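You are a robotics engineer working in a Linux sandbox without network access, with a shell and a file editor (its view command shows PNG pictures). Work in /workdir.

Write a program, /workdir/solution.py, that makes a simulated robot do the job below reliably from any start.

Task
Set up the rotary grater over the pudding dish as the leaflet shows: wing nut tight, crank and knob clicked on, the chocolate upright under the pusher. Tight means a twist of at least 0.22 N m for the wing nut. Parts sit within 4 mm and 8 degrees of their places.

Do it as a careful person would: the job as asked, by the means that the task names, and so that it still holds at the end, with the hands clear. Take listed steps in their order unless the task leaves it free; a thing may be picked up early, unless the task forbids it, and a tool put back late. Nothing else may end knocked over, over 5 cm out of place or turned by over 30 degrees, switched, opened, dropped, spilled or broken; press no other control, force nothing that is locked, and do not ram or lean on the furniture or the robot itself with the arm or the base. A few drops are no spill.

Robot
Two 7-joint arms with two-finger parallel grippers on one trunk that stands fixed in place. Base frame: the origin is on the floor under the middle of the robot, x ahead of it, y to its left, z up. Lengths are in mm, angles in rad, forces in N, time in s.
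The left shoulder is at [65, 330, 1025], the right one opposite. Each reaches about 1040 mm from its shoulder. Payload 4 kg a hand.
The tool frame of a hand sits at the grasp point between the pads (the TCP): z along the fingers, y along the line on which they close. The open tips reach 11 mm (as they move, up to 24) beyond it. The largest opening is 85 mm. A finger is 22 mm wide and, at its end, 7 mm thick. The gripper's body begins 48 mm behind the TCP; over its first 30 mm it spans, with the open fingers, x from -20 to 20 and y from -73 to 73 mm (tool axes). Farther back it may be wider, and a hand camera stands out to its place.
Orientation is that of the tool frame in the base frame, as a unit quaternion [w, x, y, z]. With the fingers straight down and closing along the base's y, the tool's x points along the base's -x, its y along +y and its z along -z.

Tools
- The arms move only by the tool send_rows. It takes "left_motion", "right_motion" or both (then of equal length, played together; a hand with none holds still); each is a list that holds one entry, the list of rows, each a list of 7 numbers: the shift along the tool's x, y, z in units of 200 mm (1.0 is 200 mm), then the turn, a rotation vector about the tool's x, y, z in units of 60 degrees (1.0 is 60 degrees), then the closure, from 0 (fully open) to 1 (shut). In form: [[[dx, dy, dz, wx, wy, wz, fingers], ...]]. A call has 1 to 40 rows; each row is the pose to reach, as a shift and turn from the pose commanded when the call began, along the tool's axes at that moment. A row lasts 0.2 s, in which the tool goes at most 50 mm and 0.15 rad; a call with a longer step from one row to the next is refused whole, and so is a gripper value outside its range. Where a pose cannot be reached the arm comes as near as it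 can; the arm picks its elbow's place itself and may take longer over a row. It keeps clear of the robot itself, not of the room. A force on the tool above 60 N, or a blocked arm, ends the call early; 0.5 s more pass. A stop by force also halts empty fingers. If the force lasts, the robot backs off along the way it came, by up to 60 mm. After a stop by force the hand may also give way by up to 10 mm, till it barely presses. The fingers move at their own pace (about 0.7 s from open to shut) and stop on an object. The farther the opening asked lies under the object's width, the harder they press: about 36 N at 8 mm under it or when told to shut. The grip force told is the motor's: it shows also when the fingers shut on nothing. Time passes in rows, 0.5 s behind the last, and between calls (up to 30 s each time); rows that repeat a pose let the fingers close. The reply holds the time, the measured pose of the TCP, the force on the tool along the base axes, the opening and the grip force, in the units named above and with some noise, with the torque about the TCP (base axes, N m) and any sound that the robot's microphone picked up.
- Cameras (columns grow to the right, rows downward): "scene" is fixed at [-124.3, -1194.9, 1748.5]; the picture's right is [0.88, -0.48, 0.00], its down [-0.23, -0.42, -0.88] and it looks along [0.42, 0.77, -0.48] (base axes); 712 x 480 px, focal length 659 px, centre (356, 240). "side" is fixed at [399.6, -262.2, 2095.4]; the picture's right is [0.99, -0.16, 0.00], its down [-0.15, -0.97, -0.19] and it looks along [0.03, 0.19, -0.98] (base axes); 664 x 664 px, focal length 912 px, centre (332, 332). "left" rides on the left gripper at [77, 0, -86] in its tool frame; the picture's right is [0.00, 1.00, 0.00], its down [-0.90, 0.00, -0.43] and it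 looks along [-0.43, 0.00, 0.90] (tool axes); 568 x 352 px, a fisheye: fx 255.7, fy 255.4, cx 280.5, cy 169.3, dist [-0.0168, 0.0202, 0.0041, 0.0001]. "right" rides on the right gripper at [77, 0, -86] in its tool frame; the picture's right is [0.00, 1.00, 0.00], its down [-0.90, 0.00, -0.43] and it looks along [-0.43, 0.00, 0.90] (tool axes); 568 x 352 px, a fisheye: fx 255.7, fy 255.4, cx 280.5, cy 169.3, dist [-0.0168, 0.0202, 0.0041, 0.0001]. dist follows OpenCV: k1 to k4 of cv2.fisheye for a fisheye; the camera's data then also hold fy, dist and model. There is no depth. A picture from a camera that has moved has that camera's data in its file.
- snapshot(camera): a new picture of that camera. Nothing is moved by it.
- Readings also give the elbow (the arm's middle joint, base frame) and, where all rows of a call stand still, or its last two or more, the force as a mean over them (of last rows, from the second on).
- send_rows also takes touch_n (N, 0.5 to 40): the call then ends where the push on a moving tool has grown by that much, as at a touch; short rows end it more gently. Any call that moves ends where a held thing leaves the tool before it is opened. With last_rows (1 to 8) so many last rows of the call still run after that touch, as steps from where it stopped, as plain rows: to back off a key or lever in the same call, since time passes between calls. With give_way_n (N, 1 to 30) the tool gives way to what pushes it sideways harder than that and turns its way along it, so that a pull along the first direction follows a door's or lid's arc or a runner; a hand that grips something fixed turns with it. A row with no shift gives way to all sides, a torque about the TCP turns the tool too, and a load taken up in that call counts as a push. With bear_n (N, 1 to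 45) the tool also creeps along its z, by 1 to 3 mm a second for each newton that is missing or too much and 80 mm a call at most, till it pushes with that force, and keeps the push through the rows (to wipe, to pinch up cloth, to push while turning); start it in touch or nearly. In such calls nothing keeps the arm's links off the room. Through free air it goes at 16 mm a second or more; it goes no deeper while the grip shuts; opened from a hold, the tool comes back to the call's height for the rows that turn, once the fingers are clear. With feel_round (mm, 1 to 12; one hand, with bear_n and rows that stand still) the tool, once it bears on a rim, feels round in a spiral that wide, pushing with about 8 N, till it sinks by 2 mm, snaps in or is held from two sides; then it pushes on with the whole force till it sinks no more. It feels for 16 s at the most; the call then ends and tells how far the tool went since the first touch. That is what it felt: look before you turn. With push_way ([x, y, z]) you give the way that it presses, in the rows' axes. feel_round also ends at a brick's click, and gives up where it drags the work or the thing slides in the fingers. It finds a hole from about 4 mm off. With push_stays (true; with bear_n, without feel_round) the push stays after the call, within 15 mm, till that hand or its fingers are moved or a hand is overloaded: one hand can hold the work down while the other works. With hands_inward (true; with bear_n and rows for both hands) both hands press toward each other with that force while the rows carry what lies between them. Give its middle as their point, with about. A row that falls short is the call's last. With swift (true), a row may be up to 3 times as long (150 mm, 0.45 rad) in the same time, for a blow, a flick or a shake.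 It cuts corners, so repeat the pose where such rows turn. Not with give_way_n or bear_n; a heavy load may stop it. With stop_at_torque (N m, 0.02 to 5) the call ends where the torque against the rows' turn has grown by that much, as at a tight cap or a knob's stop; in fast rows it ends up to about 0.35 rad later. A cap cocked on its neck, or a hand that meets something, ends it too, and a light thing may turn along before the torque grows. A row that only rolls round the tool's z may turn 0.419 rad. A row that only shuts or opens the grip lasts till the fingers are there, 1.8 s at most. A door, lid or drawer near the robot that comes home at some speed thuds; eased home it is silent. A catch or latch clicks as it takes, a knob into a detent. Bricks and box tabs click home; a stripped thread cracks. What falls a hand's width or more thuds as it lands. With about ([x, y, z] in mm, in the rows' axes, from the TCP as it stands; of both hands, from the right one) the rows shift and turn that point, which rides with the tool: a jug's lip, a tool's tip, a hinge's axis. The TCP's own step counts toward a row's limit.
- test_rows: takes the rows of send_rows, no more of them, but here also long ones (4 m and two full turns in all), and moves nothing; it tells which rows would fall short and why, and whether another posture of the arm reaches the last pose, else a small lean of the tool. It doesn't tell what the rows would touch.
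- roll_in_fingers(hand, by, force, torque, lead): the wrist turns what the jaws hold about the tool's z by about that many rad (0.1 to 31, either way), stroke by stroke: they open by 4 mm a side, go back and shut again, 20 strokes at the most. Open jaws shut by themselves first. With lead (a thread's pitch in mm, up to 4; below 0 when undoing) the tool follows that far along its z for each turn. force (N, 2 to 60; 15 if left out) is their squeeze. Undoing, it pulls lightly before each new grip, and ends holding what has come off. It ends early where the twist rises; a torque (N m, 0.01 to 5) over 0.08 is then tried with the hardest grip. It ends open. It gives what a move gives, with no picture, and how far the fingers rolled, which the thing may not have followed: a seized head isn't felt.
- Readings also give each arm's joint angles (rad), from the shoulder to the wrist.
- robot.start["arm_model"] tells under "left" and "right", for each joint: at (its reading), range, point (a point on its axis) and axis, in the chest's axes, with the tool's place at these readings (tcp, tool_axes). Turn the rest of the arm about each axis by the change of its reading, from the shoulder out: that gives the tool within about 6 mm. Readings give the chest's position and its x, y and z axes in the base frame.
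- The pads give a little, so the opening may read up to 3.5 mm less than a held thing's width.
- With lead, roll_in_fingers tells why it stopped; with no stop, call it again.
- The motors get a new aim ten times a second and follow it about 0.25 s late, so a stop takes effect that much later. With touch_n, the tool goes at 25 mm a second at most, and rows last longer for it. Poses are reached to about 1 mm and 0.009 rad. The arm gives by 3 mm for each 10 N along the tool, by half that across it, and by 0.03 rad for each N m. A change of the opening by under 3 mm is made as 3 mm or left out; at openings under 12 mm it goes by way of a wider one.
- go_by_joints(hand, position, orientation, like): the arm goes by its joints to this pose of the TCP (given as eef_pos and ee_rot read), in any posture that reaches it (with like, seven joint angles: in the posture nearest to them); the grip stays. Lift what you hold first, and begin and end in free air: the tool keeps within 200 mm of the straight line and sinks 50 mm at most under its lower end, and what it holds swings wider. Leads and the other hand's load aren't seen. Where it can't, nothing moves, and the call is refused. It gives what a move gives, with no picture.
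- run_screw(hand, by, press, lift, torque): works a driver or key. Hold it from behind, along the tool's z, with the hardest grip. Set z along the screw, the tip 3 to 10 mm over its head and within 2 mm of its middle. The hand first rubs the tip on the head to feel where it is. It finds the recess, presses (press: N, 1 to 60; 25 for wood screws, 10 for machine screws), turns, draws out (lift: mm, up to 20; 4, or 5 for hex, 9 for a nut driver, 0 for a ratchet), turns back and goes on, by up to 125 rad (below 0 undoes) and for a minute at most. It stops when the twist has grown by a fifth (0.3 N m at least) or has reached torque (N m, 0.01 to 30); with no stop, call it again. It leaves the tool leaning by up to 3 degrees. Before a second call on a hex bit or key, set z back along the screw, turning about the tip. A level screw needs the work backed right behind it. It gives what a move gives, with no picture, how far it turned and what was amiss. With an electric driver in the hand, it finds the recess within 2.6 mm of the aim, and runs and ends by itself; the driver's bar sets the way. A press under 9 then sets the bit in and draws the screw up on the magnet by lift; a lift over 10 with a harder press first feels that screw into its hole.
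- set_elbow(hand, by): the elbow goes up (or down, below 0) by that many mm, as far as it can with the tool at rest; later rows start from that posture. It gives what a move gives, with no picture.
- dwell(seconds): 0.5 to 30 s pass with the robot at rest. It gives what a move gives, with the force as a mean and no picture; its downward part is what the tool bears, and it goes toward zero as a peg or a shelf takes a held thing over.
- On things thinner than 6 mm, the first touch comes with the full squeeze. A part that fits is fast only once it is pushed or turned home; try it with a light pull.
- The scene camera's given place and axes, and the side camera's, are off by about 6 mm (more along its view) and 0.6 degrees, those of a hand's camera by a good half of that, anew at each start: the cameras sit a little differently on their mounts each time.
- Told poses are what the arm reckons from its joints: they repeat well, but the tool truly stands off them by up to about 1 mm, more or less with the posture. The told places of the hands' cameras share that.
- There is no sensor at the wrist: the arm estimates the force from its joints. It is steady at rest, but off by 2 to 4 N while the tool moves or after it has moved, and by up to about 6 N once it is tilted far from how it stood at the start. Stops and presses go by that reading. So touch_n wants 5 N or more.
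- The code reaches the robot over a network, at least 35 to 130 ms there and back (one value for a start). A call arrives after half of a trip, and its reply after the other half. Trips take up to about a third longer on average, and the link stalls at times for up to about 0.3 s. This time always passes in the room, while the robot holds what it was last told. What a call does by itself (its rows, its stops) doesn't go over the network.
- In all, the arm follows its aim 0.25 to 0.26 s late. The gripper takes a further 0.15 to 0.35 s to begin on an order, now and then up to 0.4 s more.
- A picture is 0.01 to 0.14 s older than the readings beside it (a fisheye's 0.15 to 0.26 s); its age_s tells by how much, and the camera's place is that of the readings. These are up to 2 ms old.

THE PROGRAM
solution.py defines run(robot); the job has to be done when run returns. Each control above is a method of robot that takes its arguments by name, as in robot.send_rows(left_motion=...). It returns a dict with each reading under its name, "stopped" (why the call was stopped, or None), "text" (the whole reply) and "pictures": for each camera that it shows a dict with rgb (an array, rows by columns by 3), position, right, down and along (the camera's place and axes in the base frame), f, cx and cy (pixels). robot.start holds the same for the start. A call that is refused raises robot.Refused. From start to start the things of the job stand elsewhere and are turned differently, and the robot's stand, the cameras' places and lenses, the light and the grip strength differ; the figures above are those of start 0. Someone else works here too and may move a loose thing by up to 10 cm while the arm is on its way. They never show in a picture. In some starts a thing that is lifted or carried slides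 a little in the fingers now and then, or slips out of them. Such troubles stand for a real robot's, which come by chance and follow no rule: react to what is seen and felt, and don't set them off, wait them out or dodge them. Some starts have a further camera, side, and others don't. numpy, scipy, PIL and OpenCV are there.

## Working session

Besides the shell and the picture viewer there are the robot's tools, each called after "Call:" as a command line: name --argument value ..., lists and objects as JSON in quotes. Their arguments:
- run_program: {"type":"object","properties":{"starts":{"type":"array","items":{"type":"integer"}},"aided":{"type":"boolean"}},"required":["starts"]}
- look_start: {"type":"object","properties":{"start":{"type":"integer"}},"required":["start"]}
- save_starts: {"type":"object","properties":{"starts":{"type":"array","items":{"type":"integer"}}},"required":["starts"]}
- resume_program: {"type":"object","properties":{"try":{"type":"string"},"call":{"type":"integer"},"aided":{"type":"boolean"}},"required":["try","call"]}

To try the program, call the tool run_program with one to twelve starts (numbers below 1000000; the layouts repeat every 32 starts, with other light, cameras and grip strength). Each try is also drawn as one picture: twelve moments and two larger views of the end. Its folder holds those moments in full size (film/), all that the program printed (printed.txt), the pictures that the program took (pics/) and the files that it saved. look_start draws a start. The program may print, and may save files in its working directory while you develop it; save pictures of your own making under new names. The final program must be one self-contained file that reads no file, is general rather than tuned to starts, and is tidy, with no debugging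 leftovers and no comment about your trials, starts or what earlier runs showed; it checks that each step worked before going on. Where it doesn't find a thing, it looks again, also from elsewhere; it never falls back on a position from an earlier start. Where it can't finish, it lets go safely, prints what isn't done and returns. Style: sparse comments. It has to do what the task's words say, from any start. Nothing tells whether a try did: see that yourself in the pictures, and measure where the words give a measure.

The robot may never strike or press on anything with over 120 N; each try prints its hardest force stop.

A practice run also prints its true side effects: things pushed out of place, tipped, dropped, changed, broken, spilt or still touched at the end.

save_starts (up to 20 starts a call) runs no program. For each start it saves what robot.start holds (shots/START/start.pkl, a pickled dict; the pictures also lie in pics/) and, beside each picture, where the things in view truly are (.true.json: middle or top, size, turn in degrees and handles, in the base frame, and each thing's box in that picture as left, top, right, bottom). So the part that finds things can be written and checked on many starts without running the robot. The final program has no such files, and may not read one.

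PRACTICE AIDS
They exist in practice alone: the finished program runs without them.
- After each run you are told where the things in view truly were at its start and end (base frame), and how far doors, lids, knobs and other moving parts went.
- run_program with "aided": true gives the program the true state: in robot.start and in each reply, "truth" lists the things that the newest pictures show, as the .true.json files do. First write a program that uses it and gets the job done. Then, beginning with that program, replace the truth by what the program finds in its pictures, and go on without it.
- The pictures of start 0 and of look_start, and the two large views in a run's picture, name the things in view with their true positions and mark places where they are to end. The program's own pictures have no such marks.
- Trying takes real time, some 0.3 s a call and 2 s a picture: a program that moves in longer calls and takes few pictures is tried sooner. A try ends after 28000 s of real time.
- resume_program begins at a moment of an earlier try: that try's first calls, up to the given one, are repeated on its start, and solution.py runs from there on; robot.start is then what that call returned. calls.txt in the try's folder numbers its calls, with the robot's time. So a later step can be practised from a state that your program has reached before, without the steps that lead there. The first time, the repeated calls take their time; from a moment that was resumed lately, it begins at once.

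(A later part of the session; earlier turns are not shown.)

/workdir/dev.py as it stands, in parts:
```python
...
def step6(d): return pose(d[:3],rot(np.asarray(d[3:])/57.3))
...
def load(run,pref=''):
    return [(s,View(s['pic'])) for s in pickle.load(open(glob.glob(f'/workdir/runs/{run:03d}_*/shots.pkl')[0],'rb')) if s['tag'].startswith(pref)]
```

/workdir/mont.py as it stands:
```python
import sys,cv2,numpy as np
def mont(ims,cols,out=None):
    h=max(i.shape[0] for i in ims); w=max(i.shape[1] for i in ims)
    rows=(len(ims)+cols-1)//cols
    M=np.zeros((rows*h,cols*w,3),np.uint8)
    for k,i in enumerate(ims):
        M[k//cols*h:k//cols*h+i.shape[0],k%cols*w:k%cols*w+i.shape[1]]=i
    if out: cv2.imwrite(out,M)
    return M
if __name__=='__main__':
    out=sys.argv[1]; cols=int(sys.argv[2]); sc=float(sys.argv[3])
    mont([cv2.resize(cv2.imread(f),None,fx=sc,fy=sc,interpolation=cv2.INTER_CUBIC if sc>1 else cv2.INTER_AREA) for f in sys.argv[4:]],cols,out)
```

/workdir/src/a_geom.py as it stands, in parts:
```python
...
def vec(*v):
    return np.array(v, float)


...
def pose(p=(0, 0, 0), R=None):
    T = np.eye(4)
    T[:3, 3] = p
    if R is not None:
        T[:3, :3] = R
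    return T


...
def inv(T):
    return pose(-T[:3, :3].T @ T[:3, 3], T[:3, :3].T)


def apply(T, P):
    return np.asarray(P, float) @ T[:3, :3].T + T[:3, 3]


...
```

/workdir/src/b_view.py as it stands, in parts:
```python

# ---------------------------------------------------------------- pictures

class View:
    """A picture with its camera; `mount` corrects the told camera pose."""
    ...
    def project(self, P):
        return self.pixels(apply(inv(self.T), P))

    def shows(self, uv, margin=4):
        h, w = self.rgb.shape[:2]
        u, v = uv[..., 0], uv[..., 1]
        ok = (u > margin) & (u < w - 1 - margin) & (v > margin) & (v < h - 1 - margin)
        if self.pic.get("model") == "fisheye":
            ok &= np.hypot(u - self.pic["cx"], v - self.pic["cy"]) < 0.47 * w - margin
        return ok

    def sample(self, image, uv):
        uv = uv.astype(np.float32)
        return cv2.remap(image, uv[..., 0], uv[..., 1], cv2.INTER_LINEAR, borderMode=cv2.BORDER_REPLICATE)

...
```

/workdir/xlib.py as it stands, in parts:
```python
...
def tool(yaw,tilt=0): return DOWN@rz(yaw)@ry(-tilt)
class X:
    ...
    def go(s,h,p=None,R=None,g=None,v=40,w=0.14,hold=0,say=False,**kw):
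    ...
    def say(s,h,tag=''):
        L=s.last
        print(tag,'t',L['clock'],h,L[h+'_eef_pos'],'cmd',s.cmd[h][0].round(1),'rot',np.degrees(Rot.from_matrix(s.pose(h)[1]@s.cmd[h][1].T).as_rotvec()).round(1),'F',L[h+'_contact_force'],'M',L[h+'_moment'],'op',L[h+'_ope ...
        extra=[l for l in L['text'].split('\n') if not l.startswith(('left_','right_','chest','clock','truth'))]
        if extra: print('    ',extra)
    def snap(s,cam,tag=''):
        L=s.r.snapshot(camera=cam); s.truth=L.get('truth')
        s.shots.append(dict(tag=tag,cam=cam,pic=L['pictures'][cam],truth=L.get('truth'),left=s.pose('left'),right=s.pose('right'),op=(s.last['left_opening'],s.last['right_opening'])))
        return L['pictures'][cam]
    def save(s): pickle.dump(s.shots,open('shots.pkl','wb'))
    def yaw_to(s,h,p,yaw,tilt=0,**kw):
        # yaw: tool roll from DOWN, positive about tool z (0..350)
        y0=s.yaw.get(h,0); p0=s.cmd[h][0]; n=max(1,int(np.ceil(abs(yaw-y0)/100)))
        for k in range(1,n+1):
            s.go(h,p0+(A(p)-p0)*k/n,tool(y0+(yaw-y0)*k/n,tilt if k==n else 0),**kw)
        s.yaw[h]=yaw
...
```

View /workdir/runs/007_start6/film.png

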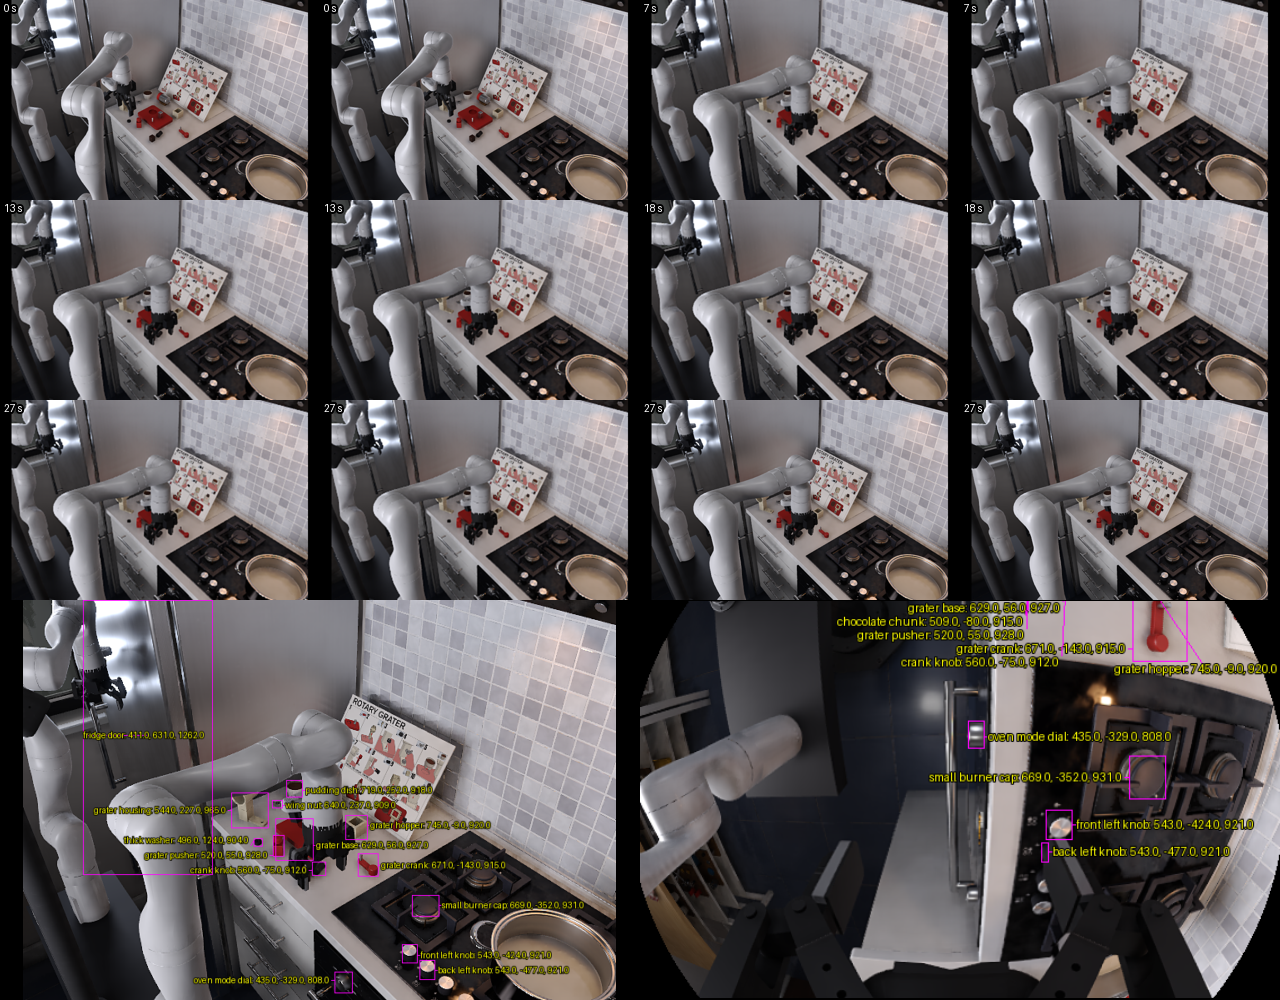

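```bash
cd /workdir
cat >> dev.py <<'E'
def start(s): return pickle.load(open(f'/workdir/shots/{s}/start.pkl','rb'))
def truth(s):
    T={}
    for f in glob.glob(f'/workdir/shots/{s}/pics/*.true.json'):
        for t in json.load(open(f))['things']: T[t['name']]=t
    return T
def stand(s):
    T=truth(s)
    for n,c in (('small burner cap',(569,-452)),('fridge door',(311,531)),('oven mode dial',(335,-429)),('front left knob',(443,-524))):
        if n in T: return np.array(T[n]['centre'][:2])-c
    return {2:vec(50,50),25:vec(50,100)}[s]
def rectify(v,x0,x1,y0,y1,z=900,res=1.):
    X,Y=np.meshgrid(np.arange(x1,x0,-res),np.arange(y1,y0,-res),indexing='ij')
    P=np.stack([X,Y,0*X+z],-1); uv=v.project(P); ok=v.shows(uv,1)&(apply(inv(v.T),P)[...,2]>0)
    return (v.sample(v.rgb,uv)*ok[...,None])[...,::-1].astype(np.uint8).copy()
def wire(v,lines,sc=1.5):
    im=cv2.resize(np.ascontiguousarray(v.pic['rgb'][...,::-1]),None,fx=sc,fy=sc,interpolation=cv2.INTER_CUBIC); im=(255*(im/255.)**0.75).astype(np.uint8)
    for a,b in lines:
        P=np.linspace(a,b,40); ok=apply(inv(v.T),P)[:,2]>10
        if ok.sum()>1: cv2.polylines(im,[((v.project(P[ok])+0.5)*sc).astype(np.int32)],False,(0,255,0),1)
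    return im
def boxlines(lo,hi):
    import itertools
    C=[np.array(c,float) for c in itertools.product(*zip(lo,hi))]
    return [(a,b) for i,a in enumerate(C) for b in C[i+1:] if (a!=b).sum()==1]
E
python3 - <<'E'
from dev import *
print([(s,stand(s).astype(int).tolist()) for s in range(32)])
MO=step6([1.52,-1.6,-0.31,-0.04,0.1,-0.77])
ims=[]
for s,cam in ((0,'side'),(0,'right'),(0,'left')):
    v=View(start(s)['pictures'][cam],MO if cam=='right' else None)
    im=rectify(v,200,1000,-500,300,res=1.25); im=(255*(im/255.)**0.75).astype(np.uint8)
    for x in range(200,1001,100): cv2.putText(im,str(x),(0,int((1000-x)/1.25)+4),0,0.4,(0,255,0)); cv2.line(im,(30,int((1000-x)/1.25)),(45,int((1000-x)/1.25)),(0,255,0))
    for y in range(-500,301,100): cv2.putText(im,str(y),(int((300-y)/1.25)-10,12),0,0.4,(0,255,0)); cv2.line(im,(int((300-y)/1.25),15),(int((300-y)/1.25),30),(0,255,0))
    ims.append(im)
mont(ims,3,'v/a.png')
L=boxlines((281,233,630),(935,830,1900))+boxlines((335,-900,860),(935,227,900))+boxlines((390,-1050,900),(900,-340,956))
ims=[]
for s,cam in ((6,'scene'),(26,'scene'),(13,'scene'),(29,'scene')):
    d=vec(*stand(s),0); ims.append(wire(View(start(s)['pictures'][cam]),[(a+d,b+d) for a,b in L],1.3))
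mont(ims,2,'v/b.png')
E
```

```text
[(0, [0, 0]), (1, [50, -50]), (2, [50, 50]), (3, [50, 100]), (4, [100, 50]), (5, [0, 150]), (6, [100, 100]), (7, [50, 100]), (8, [50, 0]), (9, [0, 0]), (10, [0, 50]), (11, [0, 50]), (12, [0, 150]), (13, [0, 50]), (14, [50, 50]), (15, [0, 50]), (16, [0, 50]), (17, [0, 50]), (18, [100, -50]), (19, [0, 50]), (20, [50, 150]), (21, [0, 50]), (22, [0, 50]), (23, [0, 50]), (24, [50, 100]), (25, [50, 100]), (26, [0, 100]), (27, [50, 50]), (28, [50, 100]), (29, [0, -50]), (30, [0, 150]), (31, [0, 100])]
```

View /workdir/v/a.png

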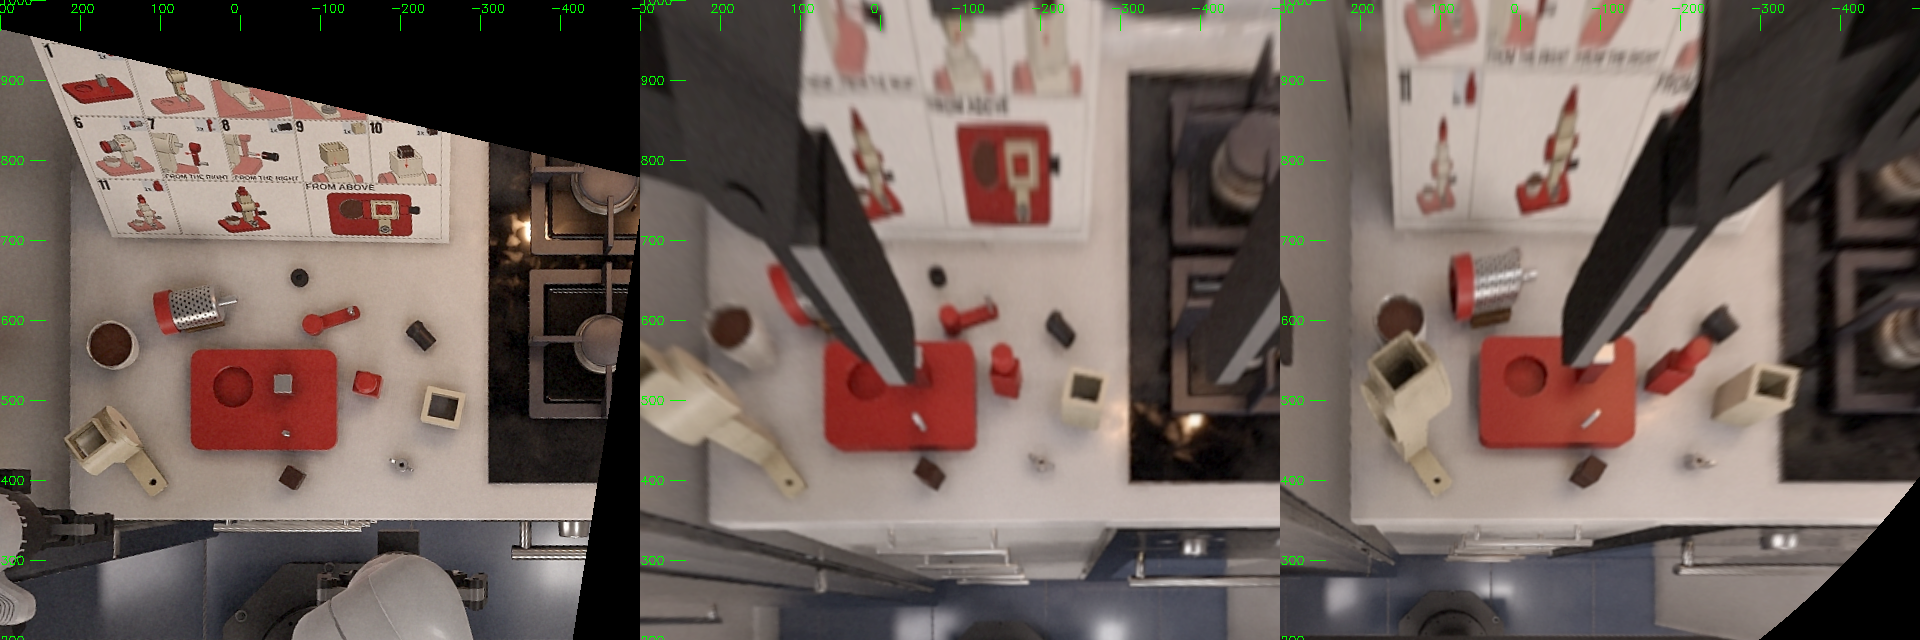

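View /workdir/v/b.png

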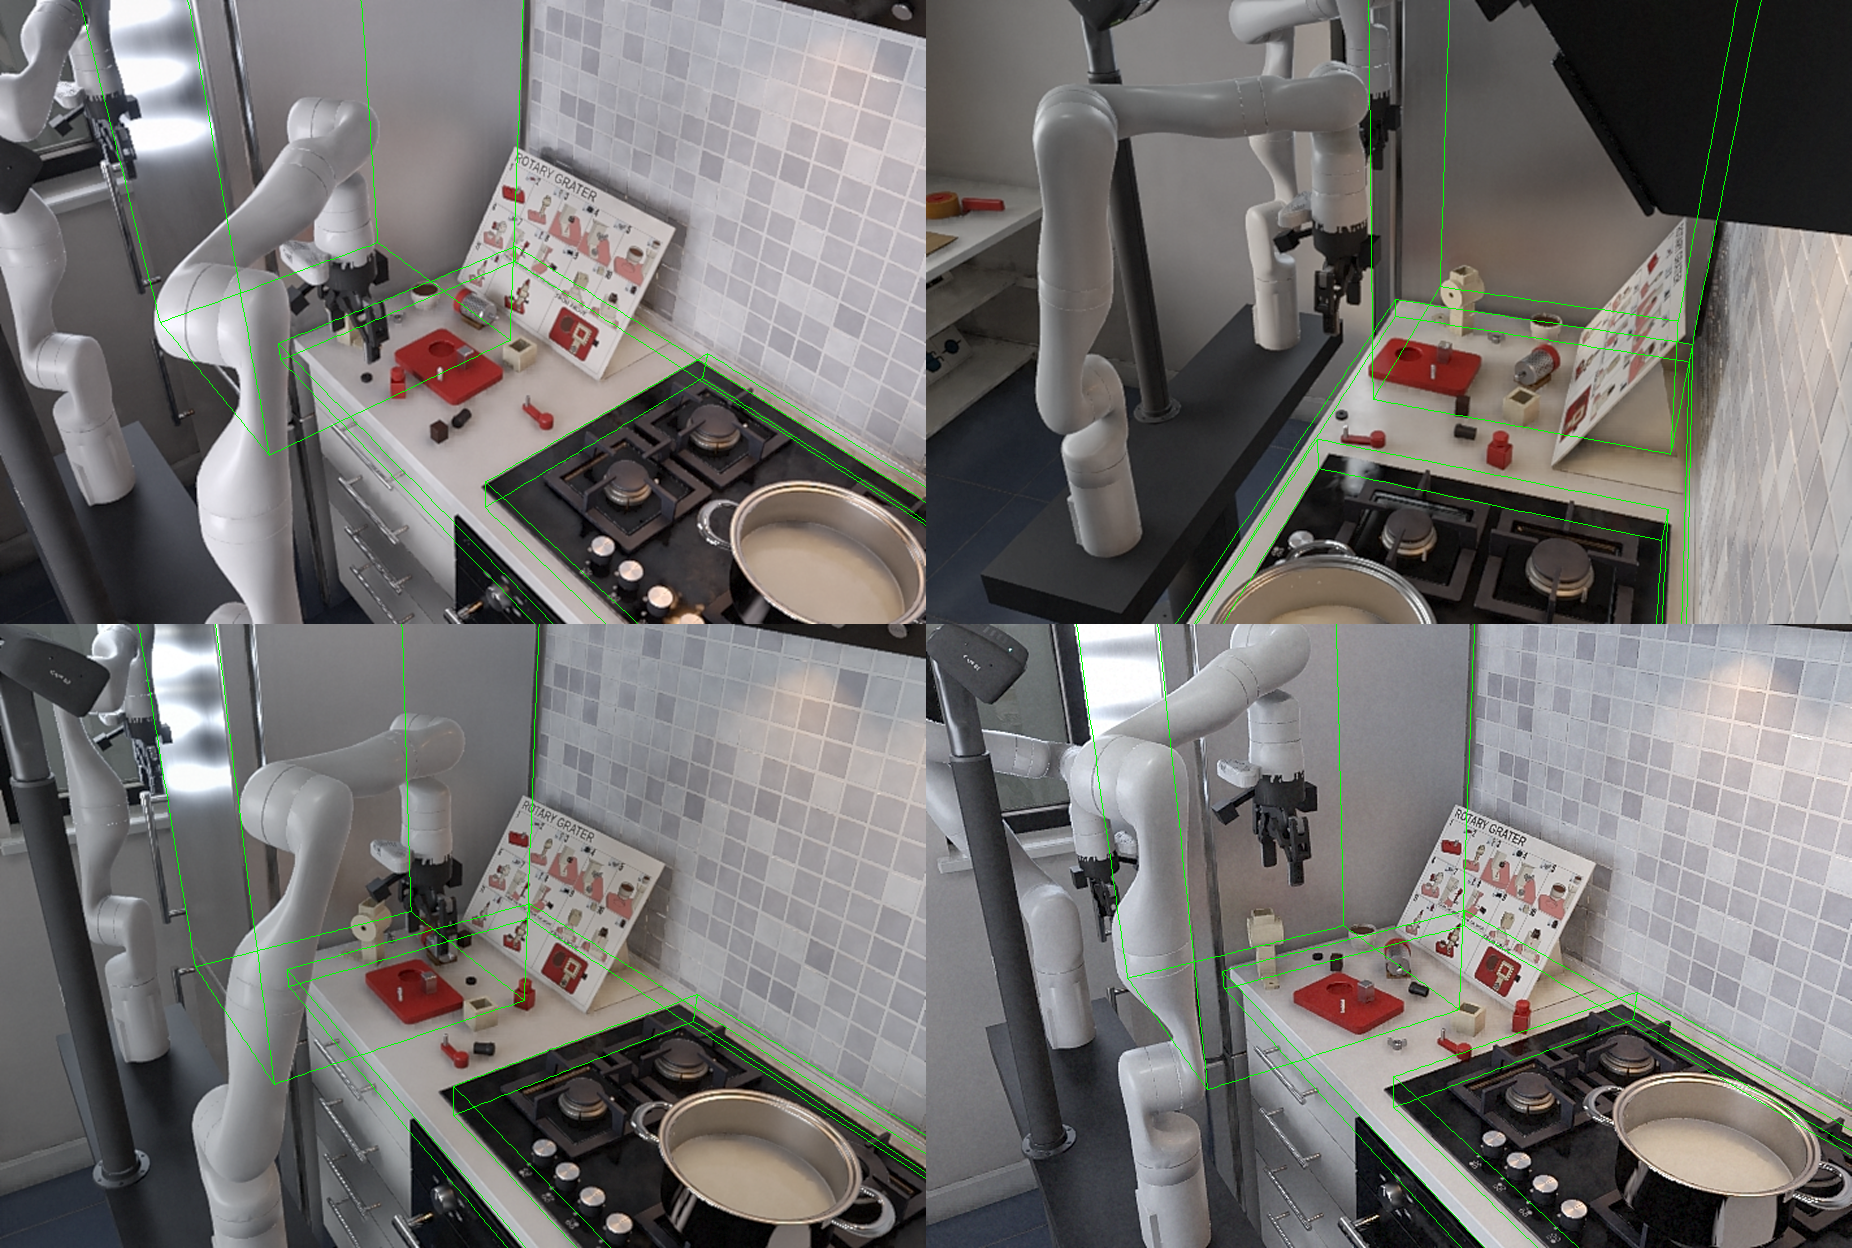

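```bash
cd /workdir; python3 - <<'E'
from dev import *
ims=[]
for s in range(32):
    dx,dy=stand(s); v=View(start(s)['pictures']['side'])
    im=rectify(v,320+dx,800+dx,-340+dy,240+dy,res=2); im=(255*(im/255.)**0.75).astype(np.uint8)
    cv2.line(im,(0,50),(290,50),(0,255,0)); cv2.putText(im,str(s),(2,235),0,0.6,(0,255,255),2); ims.append(im)
mont(ims,8,'v/a.png')
def ray(v,u,w):
    p=v.pic; return v.T[:3,3],v.T[:3,:3]@vec((u-p['cx'])/p['f'],(w-p['cy'])/p['f'],1)
v=View(start(26)['pictures']['scene']); print(v.T[:3,3])
for u,w in ((557,164),(481,46),(700,178)):
    o,d=ray(v,u,w); print([(o+d*(y+100-o[1])/d[1]-vec(0,100,0)).round() for y in (-250,-310,-400)])
v=View(start(13)['pictures']['scene']); 
for u,w,z in ((658/1.3,(1092-624)/1.3,1040),(648/1.3,(1113-624)/1.3,1010),(650/1.3,(1135-624)/1.3,1040)):
    o,d=ray(v,u,w); print('pot',(o+d*(z-o[2])/d[2]-vec(0,50,0)).round())
E
```

```text
[  813.7 -1200.2  1745.8]
[array([ 818., -250., 1340.]), array([ 818., -310., 1363.]), array([ 818., -400., 1398.])]
[array([ 679., -250., 1518.]), array([ 687., -310., 1531.]), array([ 698., -400., 1551.])]
[array([1030., -250., 1343.]), array([1018., -310., 1366.]), array([ 999., -400., 1400.])]
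pot [ 563. -591. 1040.]
pot [ 549. -591. 1010.]
pot [ 494. -651. 1040.]
```

View /workdir/v/a.png

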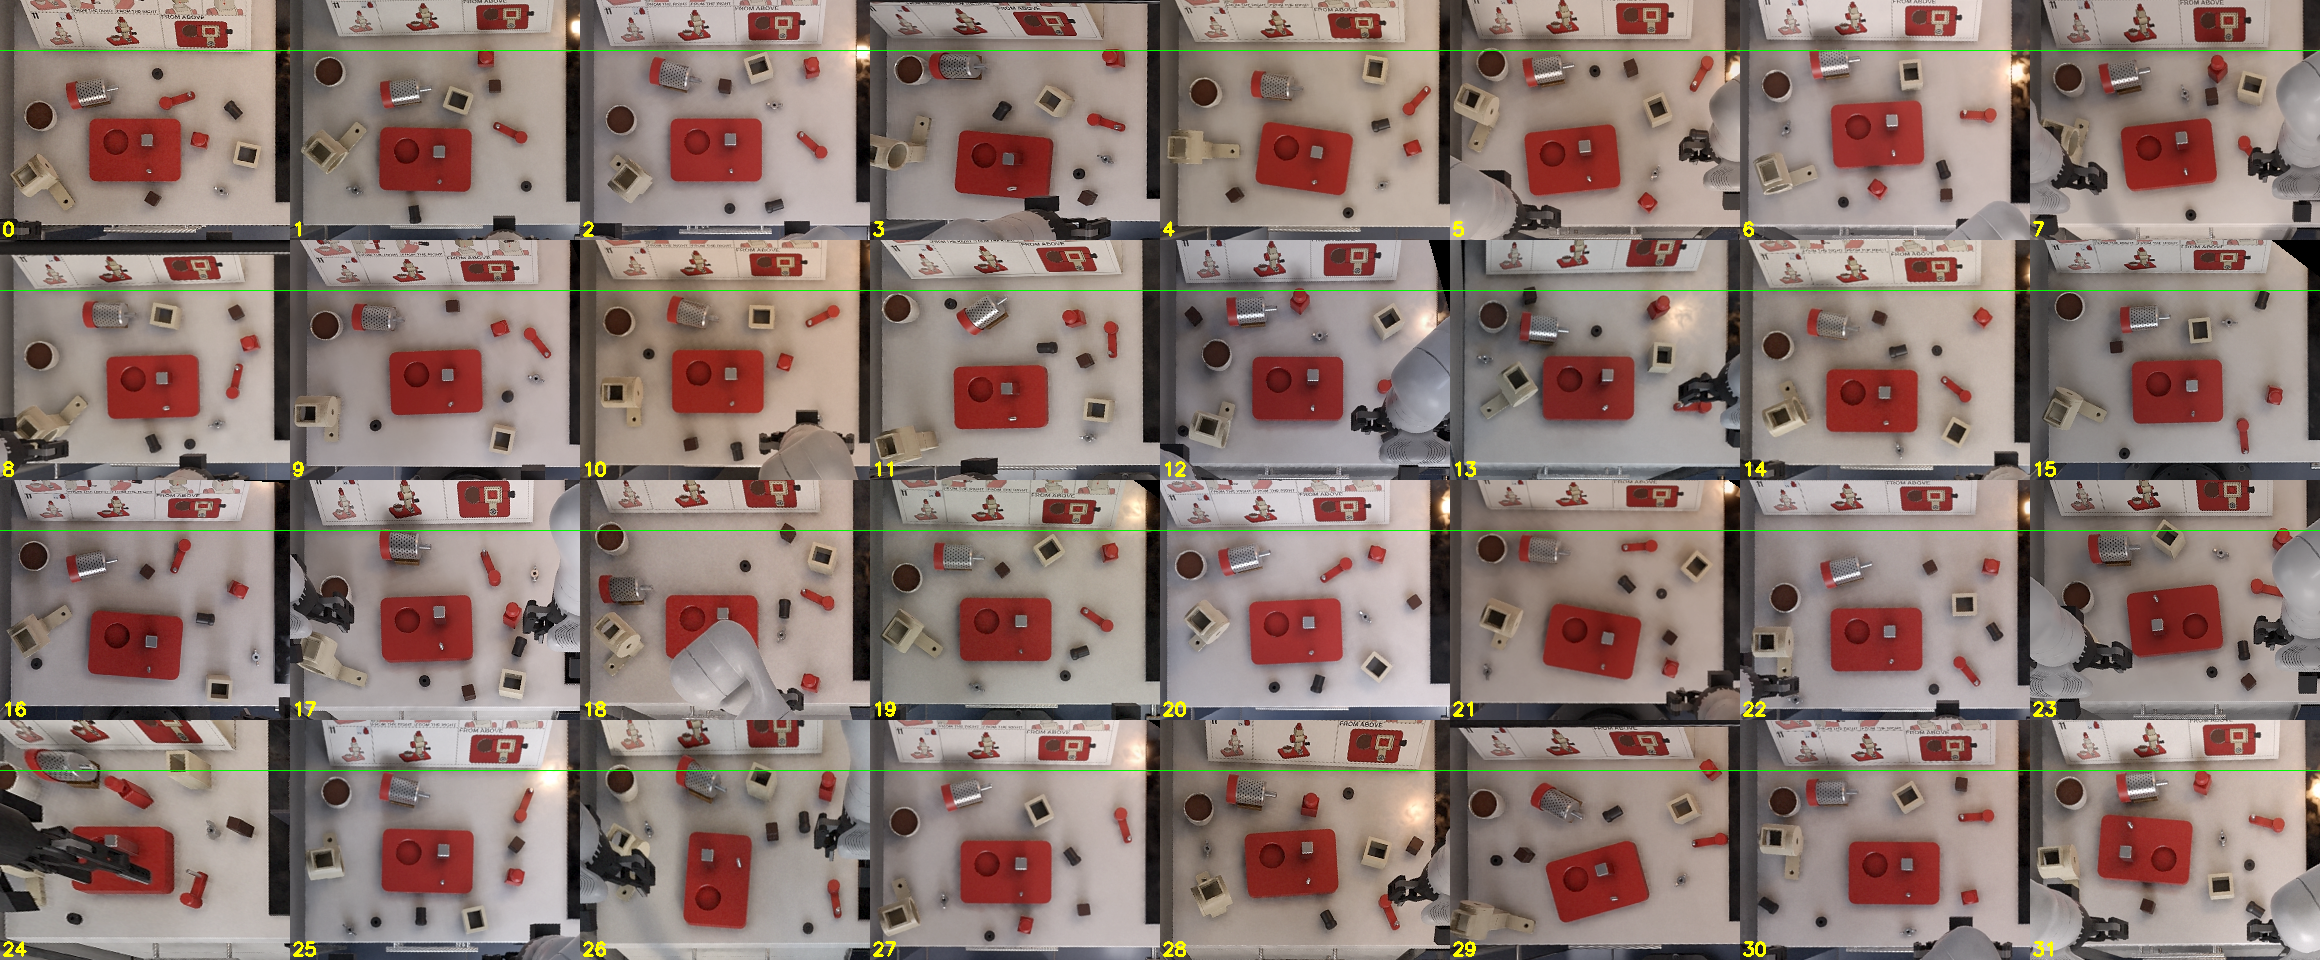

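```bash
cd /workdir
cat > e1.py <<'E'
def run(robot):
    x=X(robot); h='right'
    x.go('left',[420,60,1150],tool(0)); 
    x.go(h,[450,-250,1150]); x.yaw_to(h,[450,-250,1150],270)
    x.go(h,[430,-180,1230],tool(270,65),hold=1); x.snap(h,'hand0')
    x.go(h,[430,-180,1330],tool(270,65),hold=1); x.snap(h,'hand0')
    x.go('left',[420,60,1150],tool(90),hold=1); x.snap(h,'hand90')
    x.go(h,[430,-180,1230],tool(270,65),hold=1); x.snap(h,'hand90')
    for g in (0.35,0.75,1):
        x.go('left',g=g); x.go('left',hold=3,say=True); x.snap(h,'hand90')
    x.go(h,[450,-250,1150],tool(270))
    x.yaw_to(h,[500,-150,1050],180)
    for g in (0,0.25,0.5,0.75,1):
        x.go(h,[660,-160,945],g=g,hold=4); x.snap(h,f'fing{g}'); x.go(h,[660,-160,895],v=2,touch_n=6); x.say(h,f'g {g}')
        x.go(h,[660,-160,945])
    x.go(h,[450,-250,1150])
    x.go('left',[420,60,1150],tool(0))
    x.go('left',[300,80,1150],tool(0),say=True)
    x.yaw_to(h,[500,-100,1150],270); x.go(h,[560,150,1100],tool(270,50),say=True)
    x.go(h,[560,215,1100],v=3,touch_n=6); x.say(h,'wall')
    x.go(h,[560,150,1100])
    x.save()
E
cat xlib.py e1.py > solution.py
```

```text
(no output)
```

Call:
run_program --starts '[0]' --aided true

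```text
start 0: the program ran to its end; ended at 87 s after 51 calls; force stops 0; side effects: none; picture: runs/008_start0/film.png
truly, at the start (base frame, mm): grater base middle [499.0, -32.0, 927.0], turned -90.0 degrees; grater housing middle [428.0, 128.0, 965.0], turned -53.0 degrees; thick washer middle [652.0, -74.0, 904.0], turned -180.0 degrees; pudding dish middle [564.0, 151.0, 918.0], turned -103.0 degrees; grater drum middle [612.0, 45.0, 929.0], turned -87.0 degrees; grater hopper middle [489.0, -254.0, 920.0], turned -102.0 degrees; chocolate chunk middle [403.0, -68.0, 915.0], turned -31.0 degrees; grater pusher middle [517.0, -161.0, 928.0], turned -103.0 degrees; wing nut middle [419.0, -202.0, 909.0], turned -116.0 degrees; grater crank middle [600.0, -114.0, 915.0], turned -72.0 degrees; crank knob middle [579.0, -226.0, 912.0], turned -137.0 degrees; drum rest middle [612.0, 48.0, 906.0], turned -79.0 degrees; fridge door middle [311.0, 531.0, 1262.0], turned to 0.0 degrees (shut 0.0, open 112.0)
truly, at the end (base frame, mm): grater base middle [499.0, -32.0, 927.0], turned -90.0 degrees; grater housing middle [428.0, 128.0, 965.0], turned -53.0 degrees; thick washer middle [652.0, -74.0, 904.0], turned -180.0 degrees; pudding dish middle [564.0, 151.0, 918.0], turned -103.0 degrees; grater drum middle [612.0, 45.0, 929.0], turned -87.0 degrees; grater hopper middle [489.0, -254.0, 920.0], turned -102.0 degrees; chocolate chunk middle [403.0, -68.0, 915.0], turned -31.0 degrees; grater pusher middle [517.0, -161.0, 928.0], turned -103.0 degrees; wing nut middle [419.0, -202.0, 909.0], turned -116.0 degrees; grater crank middle [600.0, -114.0, 915.0], turned -72.0 degrees; crank knob middle [579.0, -226.0, 912.0], turned -137.0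 degrees; drum rest middle [612.0, 48.0, 906.0], turned -79.0 degrees; grater leaflet middle [795.0, -52.0, 1033.0], turned -91.0 degrees; top left drawer unit drawer middle [578.0, -42.0, 780.0], slid to 0.0 (shut 0.0, open 470.0)
truly, parts that move: fridge door turns from 0 (shut) to 112 (open) degrees: 0 at the start, 0 to 0 on the way, 0 at the end; top left drawer unit drawer slides from 0 (shut) to 470 (open) mm: 0 at the start, 0 to 0 on the way, 0 at the end; front left knob turns from 0 (shut) to 160 (open) degrees: 0 at the start, 0 to 0 on the way, 0 at the end
 M [-0.09, -0.11, 0.08] op 0.0 27.0 stop stopped in row 14 (right hand): the force on the tool changed by as much as was asked; the commanded pose now lies on the row's line, as far along as the tool got
     ["right joints allow a turn about the tool's z of: [3.142, -3.665]", "stopped in row 14 (right hand): the force on the tool changed by as much as was asked; the commanded pose now lies on the row's line, as far along as the tool got"]
g 1 t 67.1 right [660.0, -160.2, 924.0] cmd [ 660.  -160.2  924. ] rot [0. 0. 0.] F [-1.8, 1.2, 3.7] M [-0.09, -0.11, 0.08] op 0.0 27.0 stop stopped in row 14 (right hand): the force on the tool changed by as much as was asked; the commanded pose now lies on the row's line, as far along as the tool got
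     ["right joints allow a turn about the tool's z of: [3.142, -3.665]", "stopped in row 14 (right hand): the force on the tool changed by as much as was asked; the commanded pose now lies on the row's line, as far along as the tool got"]
 t 75.2 left [299.5, 79.6, 1150.4] cmd [ 300.   80. 1150.] rot [ 0.1 -0.3 -0.2] F [-0.7, -0.5, -1.1] M [0.25, -0.17, -0.26] op 0.0 25.8 stop None
     ["left joints allow a turn about the tool's z of: [6.283, 0.0]"]
 t 80.9 right [560.7, 150.5, 1099.4] cmd [ 560.  150. 1100.] rot [-0.1 -0.1 -0.1] F [-0.2, 1.9, 1.8] M [0.03, -0.14, 0.28] op 0.0 26.8 stop None
     ["right joints allow a turn about the tool's z of: [1.396, -5.76]"]
 t 85.7 right [560.7, 204.3, 1099.8] cmd [ 560.7  204.3 1099.8] rot [0. 0. 0.] F [0.6, 0.3, 2.6] M [0.04, 0.11, 0.35] op 0.0 26.5 stop stopped in row 21 (right hand): the force on the tool changed by as much as was asked; the commanded pose now lies on the row's line, as far along as the tool got
     ["right joints allow a turn about the tool's z of: [1.396, -5.76]", "stopped in row 21 (right hand): the force on the tool changed by as much as was asked; the commanded pose now lies on the row's line, as far along as the tool got"]
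wall t 85.7 right [560.7, 204.3, 1099.8] cmd [ 560.7  204.3 1099.8] rot [0. 0. 0.] F [0.6, 0.3, 2.6] M [0.04, 0.11, 0.35] op 0.0 26.5 stop stopped in row 21 (right hand): the force on the tool changed by as much as was asked; the commanded pose now lies on the row's line, as far along as the tool got
     ["right joints allow a turn about the tool's z of: [1.396, -5.76]", "stopped in row 21 (right hand): the force on the tool changed by as much as was asked; the commanded pose now lies on the row's line, as far along as the tool got"]
```

```bash
cd /workdir; grep -a "^g \|^ t.*left" runs/008_start0/printed.txt | cut -c1-150; python3 - <<'E'
from dev import *
MO=step6([1.52,-1.6,-0.31,-0.04,0.1,-0.77])
ims=[]
for s,v in load(8,'hand'):
    v.mount=MO; T=pose(*s['left']); res=0.6
    a,b=np.meshgrid(np.arange(-120,120,res),np.arange(-300,40,res))
    P=np.stack([a,0*a,b],-1) if s['tag']=='hand0' else np.stack([0*a,a,b],-1)
    im=v.sample(v.rgb,v.project(apply(T,P)))[...,::-1]; im=(255*(im/255.)**0.5).astype(np.uint8).copy()
    for k in range(-120,121,20): cv2.line(im,(int((k+120)/res),0),(int((k+120)/res),600),(0,160,0) if k else (0,0,255),1) if k%40==0 else None
    for k in range(-300,41,40): cv2.line(im,(0,int((k+300)/res)),(400,int((k+300)/res)),(0,160,0),1); cv2.putText(im,str(k),(0,int((k+300)/res)-2),0,0.4,(0,255,255))
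    cv2.putText(im,str(s['op'][0]),(330,550),0,0.6,(0,255,255),2); ims.append(im)
mont([ims[i] for i in(0,1,3,4,5,6)],6,'v/a.png')
mont([(255*(s['pic']['rgb'][...,::-1]/255.)**0.6).astype(np.uint8) for s,v in load(8,'fing')],3,'v/b.png')
E
```

```text
 t 23.6 left [419.6, 59.8, 1150.2] cmd [ 420.   60. 1150.] rot [ 0.2 -0.   0.1] F [-1.9, -0.3, 0.5] M [0.18, -0.37, 0.04] op 55.1 0.0 stop None
 t 26.2 left [419.6, 59.8, 1150.2] cmd [ 420.   60. 1150.] rot [ 0.2 -0.   0.1] F [-2.0, -0.2, 0.4] M [0.15, -0.38, 0.02] op 21.1 0.1 stop None
 t 29.1 left [419.6, 59.8, 1150.2] cmd [ 420.   60. 1150.] rot [ 0.2 -0.   0.1] F [-2.0, -0.2, 0.4] M [0.16, -0.39, 0.05] op 0.0 26.7 stop None
g 0 t 41.6 right [659.7, -160.2, 910.8] cmd [ 659.7 -160.2  910.8] rot [0. 0. 0.] F [-1.2, 3.2, 2.9] M [-0.23, -0.08, 0.03] op 85.1 0.1 stop stopped i
g 0.25 t 47.5 right [660.5, -159.9, 925.0] cmd [ 660.5 -159.9  925. ] rot [0. 0. 0.] F [-2.0, 2.7, 3.0] M [-0.32, -0.35, -0.04] op 64.4 0.0 stop stopp
g 0.5 t 54.2 right [659.9, -159.8, 922.0] cmd [ 659.9 -159.8  922. ] rot [0. 0. 0.] F [-1.9, 1.7, 4.3] M [-0.3, -0.35, 0.15] op 42.2 0.0 stop stopped 
g 0.75 t 60.8 right [660.1, -160.2, 924.1] cmd [ 660.1 -160.2  924.1] rot [0. 0. 0.] F [-3.7, 1.4, 3.9] M [-0.23, -0.53, 0.08] op 21.1 0.1 stop stoppe
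g 1 t 67.1 right [660.0, -160.2, 924.0] cmd [ 660.  -160.2  924. ] rot [0. 0. 0.] F [-1.8, 1.2, 3.7] M [-0.09, -0.11, 0.08] op 0.0 27.0 stop stopped i
 t 75.2 left [299.5, 79.6, 1150.4] cmd [ 300.   80. 1150.] rot [ 0.1 -0.3 -0.2] F [-0.7, -0.5, -1.1] M [0.25, -0.17, -0.26] op 0.0 25.8 stop None
```

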